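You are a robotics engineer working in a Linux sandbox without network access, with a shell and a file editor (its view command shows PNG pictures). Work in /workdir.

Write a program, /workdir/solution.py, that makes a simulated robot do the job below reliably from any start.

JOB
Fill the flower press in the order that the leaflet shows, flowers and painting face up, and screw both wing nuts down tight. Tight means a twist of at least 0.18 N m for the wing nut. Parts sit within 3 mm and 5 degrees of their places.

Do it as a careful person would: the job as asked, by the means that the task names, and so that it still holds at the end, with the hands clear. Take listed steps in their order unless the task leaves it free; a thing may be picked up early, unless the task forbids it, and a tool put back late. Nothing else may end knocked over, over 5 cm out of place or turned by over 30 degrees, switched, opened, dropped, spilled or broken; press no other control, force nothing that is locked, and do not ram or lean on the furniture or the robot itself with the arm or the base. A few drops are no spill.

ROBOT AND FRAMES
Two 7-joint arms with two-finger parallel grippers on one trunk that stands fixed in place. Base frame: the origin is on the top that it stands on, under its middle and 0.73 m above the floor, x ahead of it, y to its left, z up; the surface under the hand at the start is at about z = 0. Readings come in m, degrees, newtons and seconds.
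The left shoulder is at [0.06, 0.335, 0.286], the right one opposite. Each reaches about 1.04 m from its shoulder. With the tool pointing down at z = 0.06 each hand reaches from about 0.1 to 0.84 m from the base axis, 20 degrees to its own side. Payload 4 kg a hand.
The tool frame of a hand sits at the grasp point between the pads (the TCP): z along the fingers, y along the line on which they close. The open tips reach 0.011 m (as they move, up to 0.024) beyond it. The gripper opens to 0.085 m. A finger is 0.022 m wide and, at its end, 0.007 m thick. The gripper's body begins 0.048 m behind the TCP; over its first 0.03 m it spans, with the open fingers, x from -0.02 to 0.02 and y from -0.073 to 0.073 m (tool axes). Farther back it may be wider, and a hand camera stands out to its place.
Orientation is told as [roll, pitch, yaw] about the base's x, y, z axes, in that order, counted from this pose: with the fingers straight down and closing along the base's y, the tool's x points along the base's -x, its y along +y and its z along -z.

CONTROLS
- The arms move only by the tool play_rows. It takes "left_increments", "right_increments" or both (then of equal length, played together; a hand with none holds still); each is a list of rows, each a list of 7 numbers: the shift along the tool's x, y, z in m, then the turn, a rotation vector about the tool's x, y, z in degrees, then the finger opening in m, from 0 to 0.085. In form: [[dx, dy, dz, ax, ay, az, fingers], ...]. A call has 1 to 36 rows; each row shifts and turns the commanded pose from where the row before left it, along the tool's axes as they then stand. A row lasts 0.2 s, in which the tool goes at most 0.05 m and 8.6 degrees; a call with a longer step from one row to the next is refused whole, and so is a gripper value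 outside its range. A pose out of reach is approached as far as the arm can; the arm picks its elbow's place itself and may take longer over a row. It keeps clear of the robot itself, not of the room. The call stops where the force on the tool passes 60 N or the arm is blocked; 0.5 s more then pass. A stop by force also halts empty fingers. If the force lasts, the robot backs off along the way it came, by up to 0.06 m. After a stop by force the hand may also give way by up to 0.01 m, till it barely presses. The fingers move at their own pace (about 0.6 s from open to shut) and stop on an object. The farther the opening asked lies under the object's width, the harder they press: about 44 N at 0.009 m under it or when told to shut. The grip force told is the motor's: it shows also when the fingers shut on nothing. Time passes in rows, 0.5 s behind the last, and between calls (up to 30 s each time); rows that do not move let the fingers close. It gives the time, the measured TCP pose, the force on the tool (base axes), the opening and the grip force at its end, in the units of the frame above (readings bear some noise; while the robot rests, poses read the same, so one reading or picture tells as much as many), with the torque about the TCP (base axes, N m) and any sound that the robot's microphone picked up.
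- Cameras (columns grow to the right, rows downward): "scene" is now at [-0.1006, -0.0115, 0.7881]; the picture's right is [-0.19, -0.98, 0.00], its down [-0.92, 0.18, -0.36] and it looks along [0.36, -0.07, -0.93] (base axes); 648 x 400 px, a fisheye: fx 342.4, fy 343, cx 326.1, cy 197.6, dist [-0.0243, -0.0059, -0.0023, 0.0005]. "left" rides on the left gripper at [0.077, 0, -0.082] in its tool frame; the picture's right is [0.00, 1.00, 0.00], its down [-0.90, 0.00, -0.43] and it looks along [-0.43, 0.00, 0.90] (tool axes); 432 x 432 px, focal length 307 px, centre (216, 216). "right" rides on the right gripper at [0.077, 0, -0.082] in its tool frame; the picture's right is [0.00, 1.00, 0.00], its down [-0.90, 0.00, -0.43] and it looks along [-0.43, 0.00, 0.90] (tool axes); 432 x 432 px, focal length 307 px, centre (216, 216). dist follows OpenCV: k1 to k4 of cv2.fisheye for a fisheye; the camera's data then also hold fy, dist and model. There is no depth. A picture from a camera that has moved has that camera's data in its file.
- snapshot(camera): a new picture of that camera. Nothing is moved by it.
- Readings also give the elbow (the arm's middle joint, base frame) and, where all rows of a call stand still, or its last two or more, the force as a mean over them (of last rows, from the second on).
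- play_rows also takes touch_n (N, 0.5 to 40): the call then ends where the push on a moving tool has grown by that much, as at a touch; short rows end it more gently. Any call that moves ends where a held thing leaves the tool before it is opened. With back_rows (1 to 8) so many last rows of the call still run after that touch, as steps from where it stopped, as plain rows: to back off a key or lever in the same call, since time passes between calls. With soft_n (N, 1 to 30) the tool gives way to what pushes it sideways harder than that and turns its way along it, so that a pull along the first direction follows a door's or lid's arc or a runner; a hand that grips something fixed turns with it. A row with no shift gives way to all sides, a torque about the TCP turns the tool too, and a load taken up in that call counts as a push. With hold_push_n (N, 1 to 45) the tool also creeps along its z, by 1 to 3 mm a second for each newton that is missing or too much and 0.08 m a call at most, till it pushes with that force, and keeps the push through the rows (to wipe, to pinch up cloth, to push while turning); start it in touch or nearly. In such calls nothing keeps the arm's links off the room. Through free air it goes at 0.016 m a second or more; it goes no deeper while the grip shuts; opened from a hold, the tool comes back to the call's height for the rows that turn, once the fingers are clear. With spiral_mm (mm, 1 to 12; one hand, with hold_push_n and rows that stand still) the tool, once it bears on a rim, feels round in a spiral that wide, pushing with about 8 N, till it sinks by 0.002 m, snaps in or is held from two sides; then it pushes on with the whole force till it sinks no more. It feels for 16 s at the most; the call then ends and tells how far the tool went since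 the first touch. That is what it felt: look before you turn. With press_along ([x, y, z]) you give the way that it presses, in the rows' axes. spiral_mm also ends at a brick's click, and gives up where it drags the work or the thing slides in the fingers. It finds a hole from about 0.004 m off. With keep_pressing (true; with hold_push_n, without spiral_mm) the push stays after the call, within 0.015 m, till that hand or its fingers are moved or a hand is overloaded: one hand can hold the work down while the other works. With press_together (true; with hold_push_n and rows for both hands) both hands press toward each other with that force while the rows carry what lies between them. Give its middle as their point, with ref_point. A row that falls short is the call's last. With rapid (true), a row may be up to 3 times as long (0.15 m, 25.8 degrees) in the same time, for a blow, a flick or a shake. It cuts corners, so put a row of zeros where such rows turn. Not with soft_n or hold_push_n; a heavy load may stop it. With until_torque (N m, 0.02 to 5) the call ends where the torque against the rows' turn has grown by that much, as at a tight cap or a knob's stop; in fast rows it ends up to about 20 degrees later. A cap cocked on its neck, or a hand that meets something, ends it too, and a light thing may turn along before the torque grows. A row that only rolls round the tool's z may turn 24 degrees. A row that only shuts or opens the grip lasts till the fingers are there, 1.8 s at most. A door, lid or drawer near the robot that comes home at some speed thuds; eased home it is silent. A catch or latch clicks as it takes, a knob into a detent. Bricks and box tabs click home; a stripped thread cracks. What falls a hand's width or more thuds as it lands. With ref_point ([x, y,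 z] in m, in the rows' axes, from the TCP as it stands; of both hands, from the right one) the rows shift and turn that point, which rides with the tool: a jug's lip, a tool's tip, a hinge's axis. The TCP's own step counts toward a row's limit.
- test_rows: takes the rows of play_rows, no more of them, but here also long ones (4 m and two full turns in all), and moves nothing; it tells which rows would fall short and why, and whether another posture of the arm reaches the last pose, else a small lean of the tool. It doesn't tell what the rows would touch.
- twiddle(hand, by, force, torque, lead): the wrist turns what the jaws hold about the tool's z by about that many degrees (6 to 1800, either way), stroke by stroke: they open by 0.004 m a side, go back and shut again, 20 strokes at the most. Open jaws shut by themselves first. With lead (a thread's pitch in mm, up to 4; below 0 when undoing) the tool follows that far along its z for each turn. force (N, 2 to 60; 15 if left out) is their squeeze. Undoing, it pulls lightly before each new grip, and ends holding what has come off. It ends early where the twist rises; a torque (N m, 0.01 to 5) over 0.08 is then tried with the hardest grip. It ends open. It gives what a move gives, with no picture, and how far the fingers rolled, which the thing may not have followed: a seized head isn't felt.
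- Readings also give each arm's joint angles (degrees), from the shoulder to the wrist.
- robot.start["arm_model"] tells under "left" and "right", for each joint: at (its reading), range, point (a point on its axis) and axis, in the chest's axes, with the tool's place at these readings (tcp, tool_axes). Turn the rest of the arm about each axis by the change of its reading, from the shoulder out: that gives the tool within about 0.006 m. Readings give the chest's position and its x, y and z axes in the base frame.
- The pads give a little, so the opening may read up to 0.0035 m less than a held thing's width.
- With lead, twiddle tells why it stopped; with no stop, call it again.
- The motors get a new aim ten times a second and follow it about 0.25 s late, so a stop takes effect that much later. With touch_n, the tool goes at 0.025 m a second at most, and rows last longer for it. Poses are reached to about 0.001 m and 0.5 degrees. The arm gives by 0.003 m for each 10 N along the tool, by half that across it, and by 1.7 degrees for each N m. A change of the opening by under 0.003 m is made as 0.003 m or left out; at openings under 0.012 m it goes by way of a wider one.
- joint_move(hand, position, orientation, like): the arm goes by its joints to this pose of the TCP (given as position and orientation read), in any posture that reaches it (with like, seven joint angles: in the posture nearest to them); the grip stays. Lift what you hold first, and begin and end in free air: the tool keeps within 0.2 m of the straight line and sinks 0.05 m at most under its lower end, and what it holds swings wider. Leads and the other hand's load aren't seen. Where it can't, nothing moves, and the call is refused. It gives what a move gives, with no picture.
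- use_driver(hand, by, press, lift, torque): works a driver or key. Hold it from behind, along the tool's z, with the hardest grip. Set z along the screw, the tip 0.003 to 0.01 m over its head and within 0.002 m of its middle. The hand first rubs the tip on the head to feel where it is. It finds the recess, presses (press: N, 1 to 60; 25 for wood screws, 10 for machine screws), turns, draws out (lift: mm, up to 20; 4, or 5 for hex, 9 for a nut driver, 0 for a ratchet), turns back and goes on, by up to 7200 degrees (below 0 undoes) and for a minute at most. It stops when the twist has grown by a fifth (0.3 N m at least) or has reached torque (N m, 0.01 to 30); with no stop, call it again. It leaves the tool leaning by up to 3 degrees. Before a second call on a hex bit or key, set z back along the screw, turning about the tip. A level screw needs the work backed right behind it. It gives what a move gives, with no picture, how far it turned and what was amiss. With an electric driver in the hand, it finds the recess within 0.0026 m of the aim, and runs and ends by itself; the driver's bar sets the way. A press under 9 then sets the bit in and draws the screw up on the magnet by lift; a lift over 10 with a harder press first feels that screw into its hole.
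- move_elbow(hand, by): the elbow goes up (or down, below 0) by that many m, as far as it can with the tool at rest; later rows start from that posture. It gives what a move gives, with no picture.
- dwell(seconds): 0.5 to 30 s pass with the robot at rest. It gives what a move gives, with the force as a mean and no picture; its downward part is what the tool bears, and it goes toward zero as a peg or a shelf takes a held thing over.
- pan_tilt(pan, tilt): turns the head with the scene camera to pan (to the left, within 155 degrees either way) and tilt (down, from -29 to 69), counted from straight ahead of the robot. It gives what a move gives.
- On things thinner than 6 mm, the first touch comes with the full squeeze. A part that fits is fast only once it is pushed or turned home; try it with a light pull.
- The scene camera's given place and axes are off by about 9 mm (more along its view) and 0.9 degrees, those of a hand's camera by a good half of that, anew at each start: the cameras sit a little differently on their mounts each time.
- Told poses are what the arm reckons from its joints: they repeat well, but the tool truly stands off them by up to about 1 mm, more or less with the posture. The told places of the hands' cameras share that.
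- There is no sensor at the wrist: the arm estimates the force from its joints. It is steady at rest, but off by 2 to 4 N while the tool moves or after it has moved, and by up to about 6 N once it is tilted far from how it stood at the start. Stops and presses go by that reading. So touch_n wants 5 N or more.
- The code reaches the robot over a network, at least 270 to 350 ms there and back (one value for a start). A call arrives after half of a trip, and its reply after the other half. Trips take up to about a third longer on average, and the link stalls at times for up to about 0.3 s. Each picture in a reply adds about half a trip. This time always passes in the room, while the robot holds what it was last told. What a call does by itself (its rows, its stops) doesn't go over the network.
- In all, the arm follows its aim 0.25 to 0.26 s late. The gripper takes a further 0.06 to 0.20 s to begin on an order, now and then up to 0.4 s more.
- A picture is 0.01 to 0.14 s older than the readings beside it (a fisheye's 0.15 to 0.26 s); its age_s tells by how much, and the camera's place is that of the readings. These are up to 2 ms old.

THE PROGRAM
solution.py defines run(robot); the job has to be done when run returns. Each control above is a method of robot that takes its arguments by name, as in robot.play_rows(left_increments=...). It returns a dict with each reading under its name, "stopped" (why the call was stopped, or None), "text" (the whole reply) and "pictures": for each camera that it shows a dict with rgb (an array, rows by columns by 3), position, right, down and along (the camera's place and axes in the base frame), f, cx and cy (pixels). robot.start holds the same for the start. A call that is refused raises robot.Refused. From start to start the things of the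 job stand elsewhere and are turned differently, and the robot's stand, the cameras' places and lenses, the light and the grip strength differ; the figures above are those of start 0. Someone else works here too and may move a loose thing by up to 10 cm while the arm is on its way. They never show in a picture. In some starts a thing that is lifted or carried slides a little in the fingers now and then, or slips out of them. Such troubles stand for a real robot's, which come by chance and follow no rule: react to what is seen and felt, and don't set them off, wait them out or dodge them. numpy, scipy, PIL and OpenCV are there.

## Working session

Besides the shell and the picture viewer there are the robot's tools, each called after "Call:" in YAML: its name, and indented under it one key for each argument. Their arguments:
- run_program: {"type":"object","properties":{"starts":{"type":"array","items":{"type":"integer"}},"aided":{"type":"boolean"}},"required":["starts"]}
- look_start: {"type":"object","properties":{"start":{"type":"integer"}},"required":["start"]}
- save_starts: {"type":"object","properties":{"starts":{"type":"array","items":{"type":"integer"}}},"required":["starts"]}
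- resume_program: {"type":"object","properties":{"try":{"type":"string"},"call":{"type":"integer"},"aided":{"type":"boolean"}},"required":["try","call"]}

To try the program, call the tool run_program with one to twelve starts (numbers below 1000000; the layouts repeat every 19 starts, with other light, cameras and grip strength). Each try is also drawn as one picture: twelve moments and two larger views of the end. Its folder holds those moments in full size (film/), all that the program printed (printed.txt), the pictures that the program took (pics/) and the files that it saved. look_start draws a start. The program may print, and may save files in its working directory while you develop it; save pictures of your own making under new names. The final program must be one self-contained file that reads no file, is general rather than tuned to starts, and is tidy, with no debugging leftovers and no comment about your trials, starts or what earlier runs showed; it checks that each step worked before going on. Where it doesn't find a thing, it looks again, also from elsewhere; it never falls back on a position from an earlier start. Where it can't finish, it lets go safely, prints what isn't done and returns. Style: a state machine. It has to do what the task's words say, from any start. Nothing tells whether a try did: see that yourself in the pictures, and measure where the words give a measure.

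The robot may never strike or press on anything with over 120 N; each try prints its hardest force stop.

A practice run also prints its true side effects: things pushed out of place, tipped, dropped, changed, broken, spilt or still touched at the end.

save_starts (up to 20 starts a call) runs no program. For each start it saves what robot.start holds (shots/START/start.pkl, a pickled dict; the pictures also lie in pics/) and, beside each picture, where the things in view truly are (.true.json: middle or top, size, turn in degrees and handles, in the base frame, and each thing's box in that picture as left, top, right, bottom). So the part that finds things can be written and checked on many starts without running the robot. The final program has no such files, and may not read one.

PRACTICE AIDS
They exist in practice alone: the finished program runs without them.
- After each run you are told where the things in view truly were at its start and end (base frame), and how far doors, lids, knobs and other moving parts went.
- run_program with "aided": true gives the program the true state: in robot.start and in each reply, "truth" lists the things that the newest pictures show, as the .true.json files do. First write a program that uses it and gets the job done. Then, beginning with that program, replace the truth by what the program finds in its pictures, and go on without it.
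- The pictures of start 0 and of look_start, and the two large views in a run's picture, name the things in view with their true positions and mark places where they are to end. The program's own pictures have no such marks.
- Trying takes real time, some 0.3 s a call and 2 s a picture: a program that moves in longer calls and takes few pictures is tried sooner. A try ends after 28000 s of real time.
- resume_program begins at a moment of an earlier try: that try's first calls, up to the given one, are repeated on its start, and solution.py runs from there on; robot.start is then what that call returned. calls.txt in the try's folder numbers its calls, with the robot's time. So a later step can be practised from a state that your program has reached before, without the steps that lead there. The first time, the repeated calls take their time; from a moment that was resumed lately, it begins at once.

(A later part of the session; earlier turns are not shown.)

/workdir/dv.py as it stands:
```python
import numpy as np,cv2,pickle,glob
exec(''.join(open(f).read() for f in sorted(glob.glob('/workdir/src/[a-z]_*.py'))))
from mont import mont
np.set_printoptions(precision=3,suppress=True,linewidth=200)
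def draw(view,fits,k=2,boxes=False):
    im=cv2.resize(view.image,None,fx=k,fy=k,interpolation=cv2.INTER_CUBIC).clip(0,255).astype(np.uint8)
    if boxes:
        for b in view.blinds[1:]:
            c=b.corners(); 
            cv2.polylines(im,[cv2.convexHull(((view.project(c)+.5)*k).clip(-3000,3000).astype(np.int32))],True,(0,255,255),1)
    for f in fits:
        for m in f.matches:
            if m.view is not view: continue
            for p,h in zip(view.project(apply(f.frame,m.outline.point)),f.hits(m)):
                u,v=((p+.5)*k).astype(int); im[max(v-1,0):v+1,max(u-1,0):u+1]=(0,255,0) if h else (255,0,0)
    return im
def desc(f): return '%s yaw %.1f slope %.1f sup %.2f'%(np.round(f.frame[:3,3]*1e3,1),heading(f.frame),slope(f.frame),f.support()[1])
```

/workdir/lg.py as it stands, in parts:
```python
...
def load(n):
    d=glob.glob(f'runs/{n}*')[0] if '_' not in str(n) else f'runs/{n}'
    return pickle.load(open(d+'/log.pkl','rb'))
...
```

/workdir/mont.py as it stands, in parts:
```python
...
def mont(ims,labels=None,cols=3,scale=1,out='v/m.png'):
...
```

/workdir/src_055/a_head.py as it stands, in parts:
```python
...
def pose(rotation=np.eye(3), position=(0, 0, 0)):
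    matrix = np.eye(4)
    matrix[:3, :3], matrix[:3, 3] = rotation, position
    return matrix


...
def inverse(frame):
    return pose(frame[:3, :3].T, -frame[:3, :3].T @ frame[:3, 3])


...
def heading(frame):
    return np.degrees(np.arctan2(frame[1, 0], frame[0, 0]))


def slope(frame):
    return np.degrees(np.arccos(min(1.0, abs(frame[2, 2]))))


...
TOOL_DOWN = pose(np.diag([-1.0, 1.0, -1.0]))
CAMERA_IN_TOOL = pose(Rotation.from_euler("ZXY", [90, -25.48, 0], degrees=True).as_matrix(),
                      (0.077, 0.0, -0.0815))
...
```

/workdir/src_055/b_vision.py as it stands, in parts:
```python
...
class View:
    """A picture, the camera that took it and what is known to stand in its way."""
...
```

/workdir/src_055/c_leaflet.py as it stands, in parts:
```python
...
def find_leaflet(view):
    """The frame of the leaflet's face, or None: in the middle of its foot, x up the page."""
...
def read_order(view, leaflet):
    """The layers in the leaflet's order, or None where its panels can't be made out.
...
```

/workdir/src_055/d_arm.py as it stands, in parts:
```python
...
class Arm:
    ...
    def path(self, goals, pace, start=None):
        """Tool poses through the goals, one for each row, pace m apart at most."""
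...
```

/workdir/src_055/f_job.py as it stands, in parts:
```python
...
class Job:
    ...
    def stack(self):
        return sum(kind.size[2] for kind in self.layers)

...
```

```bash
cd /workdir && ls runs/055_start132 && ls runs/055_start132/pics | wc -l && head -5 runs/055_start132/calls.txt && cat dev.py && cat lg.py
```

```text
calls.txt
film
film.png
pics
printed.txt
solution.py
398
1 0.9 s play_rows
2 8.5 s play_rows
3 9.6 s play_rows
4 15.1 s play_rows
5 16.6 s pan_tilt


# ---- development tail
import pickle,time,traceback
np.set_printoptions(precision=2,suppress=True,linewidth=200)
LOG=[]; STATE=['']; LAST={}
def desc(f): return 'None' if f is None else '%s y%.1f s%.1f'%(np.round(f[:3,3]*1e3,1),heading(f),slope(f))
def sup(f): return ' '.join('%s%d/%.2f'%(l,*f.support(l)) for l in sorted({str(x) for m in f.matches for x in m.outline.label}))
_look=Arm.look
def look(self):
    v=_look(self); LOG.append((STATE[0],self.name,dict(rgb=v.image.astype(np.uint8),right=v.told[:3,0],down=v.told[:3,1],along=v.told[:3,2],position=v.told[:3,3],f=v.told_focal[0],cx=v.centre[0],cy=v.centre[1]),self.reading('grip_width'),self.mount.copy(),self.table,snap(JOB[0]))); return v
Arm.look=look
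_roll=Arm.roll
def roll(self,a,p):
    t=_roll(self,a,p); LAST.setdefault('rolls',[]).append((round(a),t)); return t
Arm.roll=roll
_fo=fit_outline
def fit_outline(*a,**k):
    LAST['fit']=f=_fo(*a,**k); return f
JOB=[None]
def snap(j):
    g=j.grip; t=j.turning
    return dict(leaflet=j.leaflet,press=j.press,stack=j.stack,layers=[k.name for k in j.layers],steps=[k.name for k in j.steps],part=j.part,grip=g and (g.arm.name,g.hold.copy(),g.target),places={k.name:v for k,v in j.places.items()},
      arms=[(a.mount,a.table,a.opening,a.holding,a.parked,a.aim) for a in j.arms],turning=t and (t.arm.name,t.end,t.span,t.stroke,t.way_out,t.tight),extra={k:(copy.deepcopy(v) if k!='bare' else {q.name:list(w) for q,w in v.items()}) for k,v in vars(j).items() if k in EXTRA},trouble=type(j.trouble).__name__)
EXTRA=('bare','troubles','on_bolt','strokes','idle_torques','origin','lost_at','failed_takes','home')
def wrap(name):
    f=getattr(Job,name)
    def g(self,*a):
        STATE[0]=name; n0=len(LOG); LAST['rolls']=[]
        STATES.append((name,NCALL[0],snap(self)))
        try: return f(self,*a)
        except Exception as e:
            NOTES.append('!!! %s: %r'%(name,e))
            if not isinstance(e,Trouble): NOTES.append('!!! '+traceback.format_exc()[-400:].replace('\n',' | '))
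            raise
        finally:
            t=max(x.reply['time'] for x in self.arms); s=''
            try:
              if name=='plan': s='%s %s %s pitch %.0f cost %.1f'%(self.kind.name,desc(self.part),self.grip.arm.name,slope(self.grip.hold),self.grip.cost)
              if name=='approach': s=desc(self.part)
              if name=='take': s='w %.4f f %.1f hold %s'%(self.grip.arm.reading('grip_width'),self.grip.arm.reading('finger_force'),desc(self.grip.hold))
              if name in('carry','carry_ring'): s='%s hold %s'%(desc(self.press),desc(self.grip.hold))
              if name in('line_up','thread','set_nut'): s='hold %s %s'%(desc(self.grip.hold),sup(LAST['fit']))
              if name=='set_nut': s='dz %.1f '%((self.part[2,3]-self.press[2,3]-NUT_SEAT)*1e3)+s
              if name=='plan_slide': s='%s -> %s %s pitch %.0f'%(desc(self.press),desc(self.slide[-1]),self.grip.arm.name,slope(self.grip.hold))
              if name=='plan_turning': s='%s span %d j7 %.0f'%(self.turning.arm.name,self.turning.span,self.turning.arm.reading('joint angles')[6])
              if name=='steady_press': o=self.other(self.turning.arm); s='%s'%np.round(o.coordinates(o.aim,o.twist(o.aim)),2) if self.turning.way_out else 'NO STOP'
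              if name=='inspect_nut': s='%s gap %.1f'%(desc(self.press),self.gap*1e3)
              if name in("survey_press","slide_press","check_room"): s=desc(self.press)
              if name in('tighten','run_down'): s='idle %.2f %s w%.4f'%(np.mean(self.idle_torques),' '.join('%d:%.2f'%r for r in LAST['rolls']).replace('0.','.'),self.turning.arm.reading('grip_width'))
              if name=='check_place': s=sup(LAST['fit'])
            except Exception as e: s='?'+repr(e)
            NOTES.append('%.0f c%d %s [%d:%d] %s'%(t,NCALL[0],name,n0,len(LOG),s))
    g.__name__=name; setattr(Job,name,g)
T00=time.time();CALLS=[];NOTES=[];STATES=[];NCALL=[0]
for n in 'read_leaflet calibrate_cameras find_press find_part plan approach take carry carry_ring line_up thread lay_down check_place set_nut check_room plan_slide slide_press plan_turning inspect_nut steady_press pinch_wings run_down tighten end_stroke leave_nut survey_press stand_up_nut put_back go_on recover finish'.split():
    if hasattr(Job,n): wrap(n)
class Counted:
    def __init__(s,r): s.r=r
    def __getattr__(s,n):
        a=getattr(s.r,n)
        if callable(a) and n!='Refused':
            def f(*x,**k):
                NCALL[0]+=1
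                if NCALL[0]>1500 or time.time()-T00>3000: raise SystemExit
                r=a(*x,**k)
                if n!='snapshot': CALLS.append('#%d %s %s %s\n%s'%(NCALL[0],STATE[0],n,{q:(len(v) if 'increments' in q else v) for q,v in k.items()},r['text']))
                return r
            return f
        return a
RESUME=None
def restore(j,name,e):
    K={k.name:k for k in (*SHEETS,TOP,BASE,BLOCK,*RINGS)}
    j.leaflet,j.press,j.part=e['leaflet'],e['press'],e['part']; j.layers=[K[n] for n in e['layers']]
    j.steps=[K[n] for n in e['steps']]; j.places={K[n]:v for n,v in e['places'].items()}
    for a,s in zip(j.arms,e['arms']):
        a.mount,a.table,a.opening,a.holding,a.parked,_=s; a.look()
    if e['grip']: j.grip=Grip(j.arms[e['grip'][0]=='right'],e['grip'][1],e['grip'][2],0)
    for k,v in e['extra'].items(): setattr(j,k,{K[n]:w for n,w in v.items()} if k=='bare' else v)
    if e.get('turning') and 'trouble' in e: j.turning=Turning(j.arms[e['turning'][0]=='right'],*e['turning'][1:])
    j.trouble={'Lost':Lost(),'Slipped':Lost(),'PressMoved':PressMoved()}.get(e.get('trouble'),Trouble())
    j.read_leaflet=getattr(j,name)
def before(j): pass
def after(j): pass
def run(robot):
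    c=Counted(robot)
    if RESUME:
        NCALL[0]=RESUME[1]; c.start=c.dwell(seconds=.5)
    JOB[0]=j=Job(c)
    if RESUME: restore(j,RESUME[0],RESUME[2])
    try: before(j); j.run(); after(j)
    finally:
        pickle.dump((LOG,STATES),open('log.pkl','wb')); open('replies.txt','w').write('\n'.join(CALLS)); open('notes.txt','w').write('\n'.join(NOTES)+'\n')
from dv import *
KINDS={k.name:k for k in (*SHEETS,TOP,BASE,BLOCK,WASHER,NUT)}
def load(n):
    d=glob.glob(f'runs/{n}*')[0] if '_' not in str(n) else f'runs/{n}'
    return pickle.load(open(d+'/log.pkl','rb'))
def view(e): return View(e[2],e[4],e[3],e[5])
def sup(f): return ' '.join('%s%d/%.2f'%(l,*f.support(l)) for l in sorted({str(x) for m in f.matches for x in m.outline.label}))
if __name__=='__main__':
    import sys
    L,S=load(sys.argv[1]); idx=eval('np.r_['+sys.argv[2]+']')
    mont([L[i][2]['rgb'] for i in idx],['%d %s'%(i,L[i][0]) for i in idx],int(sys.argv[3]) if len(sys.argv)>3 else 4,float(sys.argv[4]) if len(sys.argv)>4 else 1)
```

View /workdir/runs/055_start132/film.png

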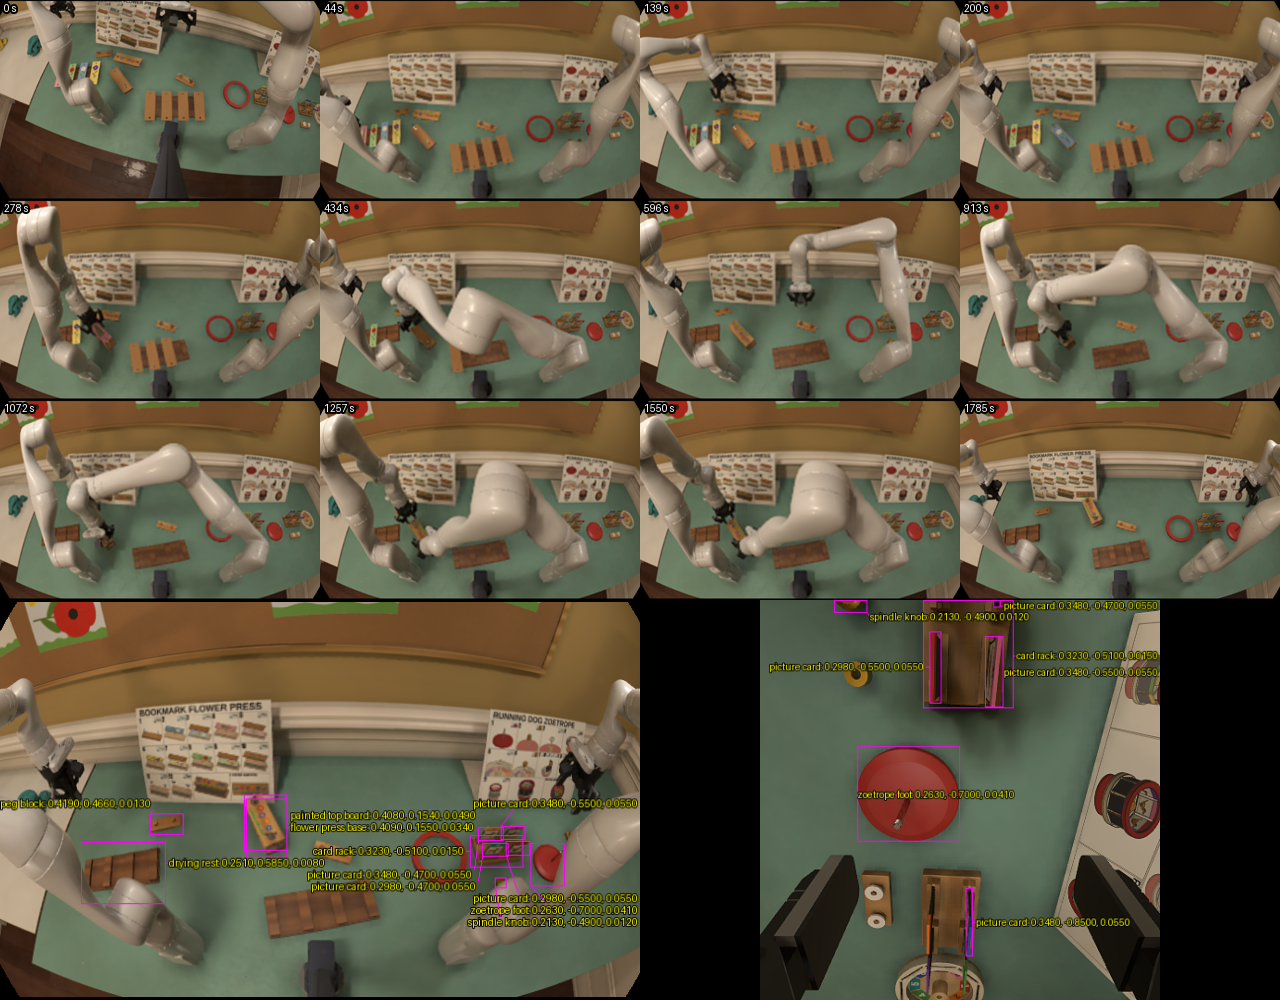

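```bash
cd /workdir && ls runs/055_start132/pics | grep png | tail -60 | tr '\n' ' '; echo; tail -150 runs/055_start132/calls.txt | awk '{printf "%s:%s:%s ", $1,$2,substr($4,1,5)}'; cat mont.py; cat dv.py
```

```text
589_right.png 591_right.png 609_right.png 612_right.png 632_right.png 634_right.png 646_right.png 649_right.png 657_left.png 660_left.png 663_left.png 668_left.png 670_left.png 672_left.png 674_left.png 681_left.png 683_left.png 697_left.png 699_left.png 708_left.png 711_left.png 720_left.png 722_left.png 731_left.png 733_left.png 743_left.png 745_left.png 754_left.png 756_left.png 765_left.png 767_left.png 777_left.png 779_left.png 788_left.png 790_left.png 799_left.png 801_left.png 811_left.png 813_left.png 832_left.png 834_left.png 852_left.png 855_left.png 875_left.png 877_left.png 885_left.png 888_left.png 891_left.png 894_left.png 902_left.png 908_right.png 910_right.png 926_right.png 928_right.png 933_right.png 937_right.png 940_right.png 956_right.png 958_right.png 963_right.png 
761:1485.5:play_ 762:1487.0:play_ 763:1488.5:play_ 764:1490.2:play_ 765:1492.0:play_ 766:1493.7:play_ 767:1495.5:play_ 768:1496.9:play_ 769:1498.4:play_ 770:1500.2:play_ 771:1501.9:play_ 772:1503.4:play_ 773:1505.0:play_ 774:1506.6:play_ 775:1508.1:play_ 776:1508.4:snaps 777:1514.8:play_ 778:1515.1:snaps 779:1517.6:play_ 780:1519.2:play_ 781:1520.8:play_ 782:1522.3:play_ 783:1524.1:play_ 784:1525.8:play_ 785:1527.6:play_ 786:1529.3:play_ 787:1531.0:play_ 788:1532.5:play_ 789:1534.0:play_ 790:1535.7:play_ 791:1537.5:play_ 792:1539.0:play_ 793:1540.6:play_ 794:1542.2:play_ 795:1543.7:play_ 796:1544.0:snaps 797:1550.4:play_ 798:1550.7:snaps 799:1553.1:play_ 800:1554.8:play_ 801:1556.4:play_ 802:1557.9:play_ 803:1559.6:play_ 804:1561.4:play_ 805:1563.1:play_ 806:1564.8:play_ 807:1566.6:play_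 808:1568.3:play_ 809:1569.8:play_ 810:1571.3:play_ 811:1572.8:play_ 812:1574.3:play_ 813:1575.7:play_ 814:1577.2:play_ 815:1578.8:play_ 816:1580.4:play_ 817:1581.8:play_ 818:1582.2:snaps 819:1588.6:play_ 820:1588.9:snaps 821:1591.3:play_ 822:1592.3:play_ 823:1598.5:play_ 824:1600.3:play_ 825:1601.5:play_ 826:1601.9:test_ 827:1607.5:play_ 828:1607.8:snaps 829:1609.6:test_ 830:1611.1:play_ 831:1611.4:snaps 832:1611.9:test_ 833:1614.1:play_ 834:1614.4:snaps 835:1616.5:test_ 836:1619.5:play_ 837:1619.8:snaps 838:1621.6:play_ 839:1624.8:play_ 840:1626.5:play_ 841:1633.9:play_ 842:1635.3:play_ 843:1637.2:play_ 844:1637.5:snaps 845:1640.0:play_ 846:1644.8:play_ 847:1645.2:test_ 848:1651.0:play_ 849:1654.6:play_ 850:1655.0:snaps 851:1661.4:play_ 852:1661.7:snaps 853:1663.1:test_ 854:1665.0:play_ 855:1668.8:play_ 856:1671.0:play_ 857:1671.4:test_ 858:1673.6:play_ 859:1675.0:play_ 860:1676.6:play_ 861:1677.7:play_ 862:1680.5:play_ 863:1682.1:play_ 864:1683.3:play_ 865:1685.6:test_ 866:1688.4:play_ 867:1692.0:play_ 868:1692.4:snaps 869:1698.8:play_ 870:1699.1:snaps 871:1701.4:play_ 872:1702.6:play_ 873:1703.0:test_ 874:1705.6:play_ 875:1705.9:snaps 876:1709.0:test_ 877:1712.3:play_ 878:1715.9:play_ 879:1716.2:snaps 880:1722.6:play_ 881:1723.0:snaps 882:1724.9:test_ 883:1726.1:play_ 884:1731.8:play_ 885:1734.0:play_ 886:1734.3:test_ 887:1738.1:play_ 888:1739.6:play_ 889:1741.2:play_ 890:1742.2:play_ 891:1746.9:play_ 892:1748.5:play_ 893:1749.9:play_ 894:1751.9:test_ 895:1753.5:play_ 896:1757.2:play_ 897:1757.5:snaps 898:1763.9:play_ 899:1764.2:snaps 900:1766.5:play_ 901:1767.8:play_ 902:1768.1:test_ 903:1771.0:play_ 904:1771.3:snaps 905:1774.1:play_ 906:1775.1:play_ 907:1777.2:play_ 908:1778.3:play_ 909:1779.3:play_ 910:1784.7:play_ import sys,pickle,numpy as np,cv2
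def mont(ims,labels=None,cols=3,scale=1,out='v/m.png'):
    ims=[cv2.resize(np.ascontiguousarray(i),None,fx=scale,fy=scale,interpolation=cv2.INTER_CUBIC) for i in ims]
    H=max(i.shape[0] for i in ims);W=max(i.shape[1] for i in ims)
    rows=(len(ims)+cols-1)//cols
    M=np.zeros((H*rows,W*cols,3),np.uint8)
    for k,i in enumerate(ims):
        if i.ndim==2: i=np.dstack([i]*3)
        y,x=(k//cols)*H,(k%cols)*W
        M[y:y+i.shape[0],x:x+i.shape[1]]=i
        if labels: cv2.putText(M,str(labels[k]),(x+4,y+14),0,.5,(255,255,0),1)
    cv2.imwrite(out,M[...,::-1])
import numpy as np,cv2,pickle,glob
exec(''.join(open(f).read() for f in sorted(glob.glob('/workdir/src/[a-z]_*.py'))))
from mont import mont
np.set_printoptions(precision=3,suppress=True,linewidth=200)
def draw(view,fits,k=2,boxes=False):
    im=cv2.resize(view.image,None,fx=k,fy=k,interpolation=cv2.INTER_CUBIC).clip(0,255).astype(np.uint8)
    if boxes:
        for b in view.blinds[1:]:
            c=b.corners(); 
            cv2.polylines(im,[cv2.convexHull(((view.project(c)+.5)*k).clip(-3000,3000).astype(np.int32))],True,(0,255,255),1)
    for f in fits:
        for m in f.matches:
            if m.view is not view: continue
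            for p,h in zip(view.project(apply(f.frame,m.outline.point)),f.hits(m)):
                u,v=((p+.5)*k).astype(int); im[max(v-1,0):v+1,max(u-1,0):u+1]=(0,255,0) if h else (255,0,0)
    return im
def desc(f): return '%s yaw %.1f slope %.1f sup %.2f'%(np.round(f.frame[:3,3]*1e3,1),heading(f.frame),slope(f.frame),f.support()[1])
```

```bash
cd /workdir && cat > pm.py <<'E'
import sys,glob,os,cv2,numpy as np
from mont import mont
d=sys.argv[1]; fs=sorted(glob.glob(f'runs/{d}/pics/*.png'),key=lambda f:int(os.path.basename(f).split('_')[0]))
sel=eval('np.r_['+sys.argv[2]+']')
mont([cv2.imread(fs[i])[...,::-1] for i in sel],['%d %s'%(i%len(fs),os.path.basename(fs[i])[:-4]) for i in sel],int(sys.argv[3]),float(sys.argv[4]))
E
python pm.py 055_start132 -24:0 6 0.62; cat runs/055_start132/pics/963_right.json
```

```text
{"position": [0.3978, 0.1508, 0.3527], "right": [0.6551, 0.7555, -0.0036], "down": [0.7553, -0.6549, 0.0244], "along": [0.0161, -0.0187, -0.9997], "f": 307.4, "cx": 216.0, "cy": 216.0, "age_s": 0.027}
```

View /workdir/v/m.png

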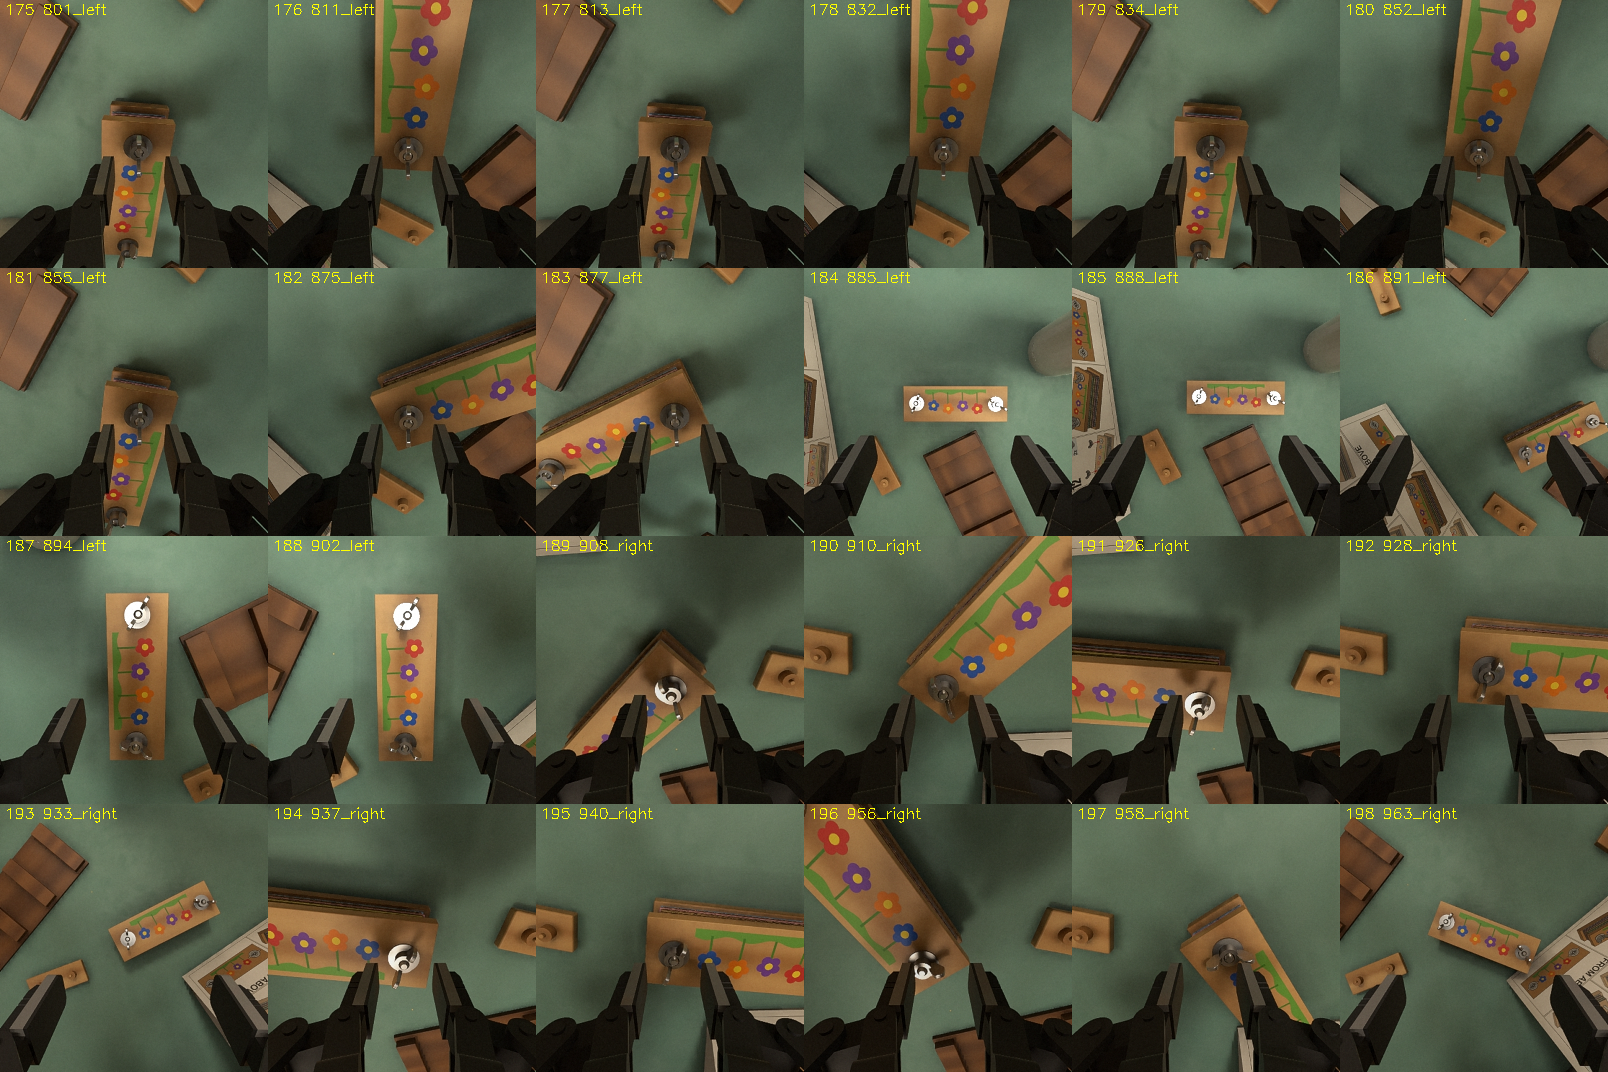

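```bash
cd /workdir && ls runs/055_start132/film; python - <<'E'
import cv2,glob,numpy as np
fs=sorted(glob.glob('/workdir/runs/055_start132/film/*'))
print([ (f.split('/')[-1],cv2.imread(f).shape) for f in fs if f.endswith('png')])
ims=[cv2.imread(f) for f in fs if f.endswith('png')]
a=[cv2.resize(i[150:350,100:330],None,fx=3.4,fy=3.4,interpolation=cv2.INTER_CUBIC) for i in ims[9:11]]
cv2.imwrite('/workdir/v/m.png',np.hstack(a))
E
```

```text
00_0s.png
01_44s.png
02_139s.png
03_200s.png
04_278s.png
05_434s.png
06_596s.png
07_913s.png
08_1072s.png
09_1257s.png
10_1550s.png
11_1785s.png
[('00_0s.png', (400, 640, 3)), ('01_44s.png', (400, 640, 3)), ('02_139s.png', (400, 640, 3)), ('03_200s.png', (400, 640, 3)), ('04_278s.png', (400, 640, 3)), ('05_434s.png', (400, 640, 3)), ('06_596s.png', (400, 640, 3)), ('07_913s.png', (400, 640, 3)), ('08_1072s.png', (400, 640, 3)), ('09_1257s.png', (400, 640, 3)), ('10_1550s.png', (400, 640, 3)), ('11_1785s.png', (400, 640, 3))]
```

View /workdir/v/m.png

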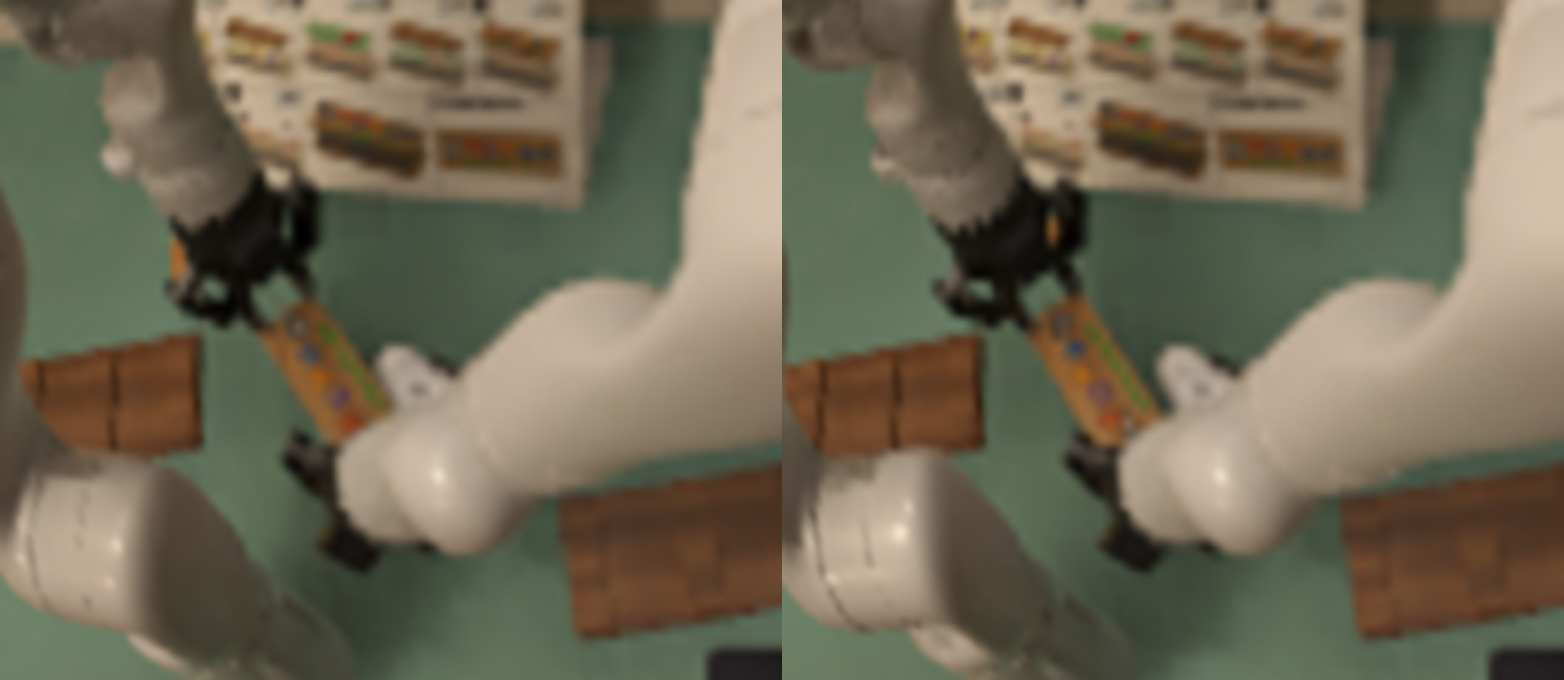

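```bash
cd /workdir && cat > creep.py <<'E'
from dv import *
import json,os,sys
def tools(d):
    fs=sorted(glob.glob(f'runs/{d}/pics/*.json'),key=lambda f:int(os.path.basename(f).split('_')[0]))
    out=[]
    for f in fs:
        if 'scene' in f: continue
        j=json.load(open(f)); ax=np.stack([j['right'],j['down'],j['along']],1)
        t=pose(Rotation.from_matrix(ax).as_matrix(),j['position'])@inverse(CAMERA_IN_TOOL)
        out.append((os.path.basename(f)[:-5],t))
    return out
if __name__=='__main__':
  for n,t in tools(sys.argv[1])[-int(sys.argv[2]):]:
    print(n,np.round(t[:3,3]*1e3,1),round(heading(t@TOOL_DOWN)),round(slope(t),1))
E
python creep.py 055_start132 100 | awk 'NR%2==0'
```

```text
386_left [417.6 535.  163.8] 81 23.9
392_left [427.4 438.   37.1] 30 8.2
399_left [307.7 437.2 118.1] 49 8.1
403_left [305.7 353.4  81.2] 49 8.7
411_left [389.1 -20.  164.5] 6 23.9
419_right [328.2 -60.7  43.7] -18 8.1
426_right [310.1 258.1 118.6] -41 8.1
431_right [227.5 256.6  84.8] -41 7.5
439_right [225.8 258.7 108.7] 12 0.0
456_right [224.7 259.1 108.9] 12 0.1
468_right [224.6 259.2 107.8] 12 0.5
479_right [224.4 259.8 107.5] 12 0.1
491_right [225.  260.3 107. ] 12 0.4
502_right [224.3 260.4 106.9] 12 0.4
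514_right [225.  260.7 106.2] 12 0.2
525_right [224.4 260.8 105.6] 12 0.2
537_right [224.5 260.5 105.2] 12 0.2
548_right [224.5 260.9 103.5] 12 0.2
560_right [224.5 261.1 104. ] 12 0.1
571_right [224.2 261.9 102.6] 12 0.0
591_right [223.4 262.2 102.2] 12 0.3
612_right [223.5 261.9 102.4] 12 0.1
634_right [224.  262.8 101.8] 12 0.3
649_right [223.2 264.1 101.5] 12 0.2
660_left [349.2 479.1 119. ] -165 8.1
668_left [387.9 393.7 118.4] 72 7.8
672_left [316.4 351.7  91.2] 72 7.2
681_left [315.1 349.1 108.8] 51 0.1
697_left [314.9 349.6 107.3] 50 0.2
708_left [317.7 351.9 106.9] 51 0.1
720_left [317.8 354.  107.4] 51 0.2
731_left [318.  355.8 105.6] 50 0.2
743_left [316.5 357.9 105.7] 51 0.2
754_left [318.  360.4 105.2] 50 0.4
765_left [318.  362.9 105.7] 51 0.2
777_left [317.9 365.9 103.9] 50 0.4
788_left [318.  365.5 102. ] 51 0.1
799_left [319.  364.8 103.1] 51 0.1
811_left [318.1 365.2 103. ] 50 0.1
832_left [318.4 366.1 101.8] 51 0.3
852_left [318.1 365.7 101.3] 50 0.3
875_left [320.4 367.3 102.2] 56 0.2
885_left [288.7 399.4 247.3] 78 23.9
891_left [346.3 269.5 265.7] 51 24.0
902_left [333.8 146.5 130.7] -50 15.9
910_right [370.2 104.  101.7] -8 0.5
928_right [370.4 104.7 101.4] -8 0.4
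937_right [357.2 112.5 101. ] 174 0.3
956_right [358.8 113.4 100.8] 173 0.1
963_right [425.5 126.2 246.9] -41 24.1
```

```bash
cd /workdir && ls runs/055_start121/pics | grep scene.png; cat > t70.py <<'E'
from dv import *
import json,os,sys
def pic(f):
    j=json.load(open(f[:-4]+'.json')); j['rgb']=cv2.imread(f)[...,::-1]; return j
if __name__=='__main__':
  fs=sorted(glob.glob('runs/055_start121/pics/*scene.png'))
  ims=[]
  for f in fs:
    v=View(pic(f)); l=find_leaflet(v)
    o=None if l is None else read_order(v,l)
    print(f,v.table,None if l is None else (l[:3,3].round(3),round(heading(l),1)),o and [k.name[:5] for k in o])
    ims.append(v.image.astype(np.uint8))
  mont(ims[:4]+ims[-2:],None,2,1.2)
E
python t70.py
```

```text
000_scene.png
008_scene.png
010_scene.png
012_scene.png
014_scene.png
016_scene.png
018_scene.png
020_scene.png
022_scene.png
024_scene.png
026_scene.png
runs/055_start121/pics/000_scene.png [-0.172 -0.182  4.718] (array([ 0.509,  0.022, -0.005]), np.float64(-5.0)) None
runs/055_start121/pics/008_scene.png [-0.175 -0.184  4.727] (array([ 0.505,  0.025, -0.003]), np.float64(-3.8)) None
runs/055_start121/pics/010_scene.png [-0.179 -0.184  4.718] (array([ 0.509,  0.022, -0.003]), np.float64(-4.2)) None
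runs/055_start121/pics/012_scene.png [-0.175 -0.184  4.736] (array([ 0.509,  0.023, -0.003]), np.float64(-3.8)) None
runs/055_start121/pics/014_scene.png [-0.177 -0.182  4.7  ] (array([ 0.505,  0.024, -0.002]), np.float64(-3.9)) None
runs/055_start121/pics/016_scene.png [-0.175 -0.184  4.727] (array([ 0.506,  0.025, -0.003]), np.float64(-3.9)) None
runs/055_start121/pics/018_scene.png [-0.179 -0.182  4.718] (array([ 0.509,  0.022, -0.003]), np.float64(-3.7)) None
runs/055_start121/pics/020_scene.png [-0.175 -0.184  4.736] (array([ 0.509,  0.023, -0.003]), np.float64(-4.0)) None
runs/055_start121/pics/022_scene.png [-0.177 -0.182  4.7  ] (array([ 0.506,  0.024, -0.004]), np.float64(-4.1)) None
runs/055_start121/pics/024_scene.png [-0.175 -0.184  4.727] (array([ 0.507,  0.025, -0.004]), np.float64(-4.1)) None
runs/055_start121/pics/026_scene.png [-0.178 -0.184  4.718] (array([ 0.511,  0.021, -0.007]), np.float64(-3.7)) ['daisy', 'corru', 'fern ', 'corru', 'pansy', 'corru', 'poppy', 'corru', 'top b']
```

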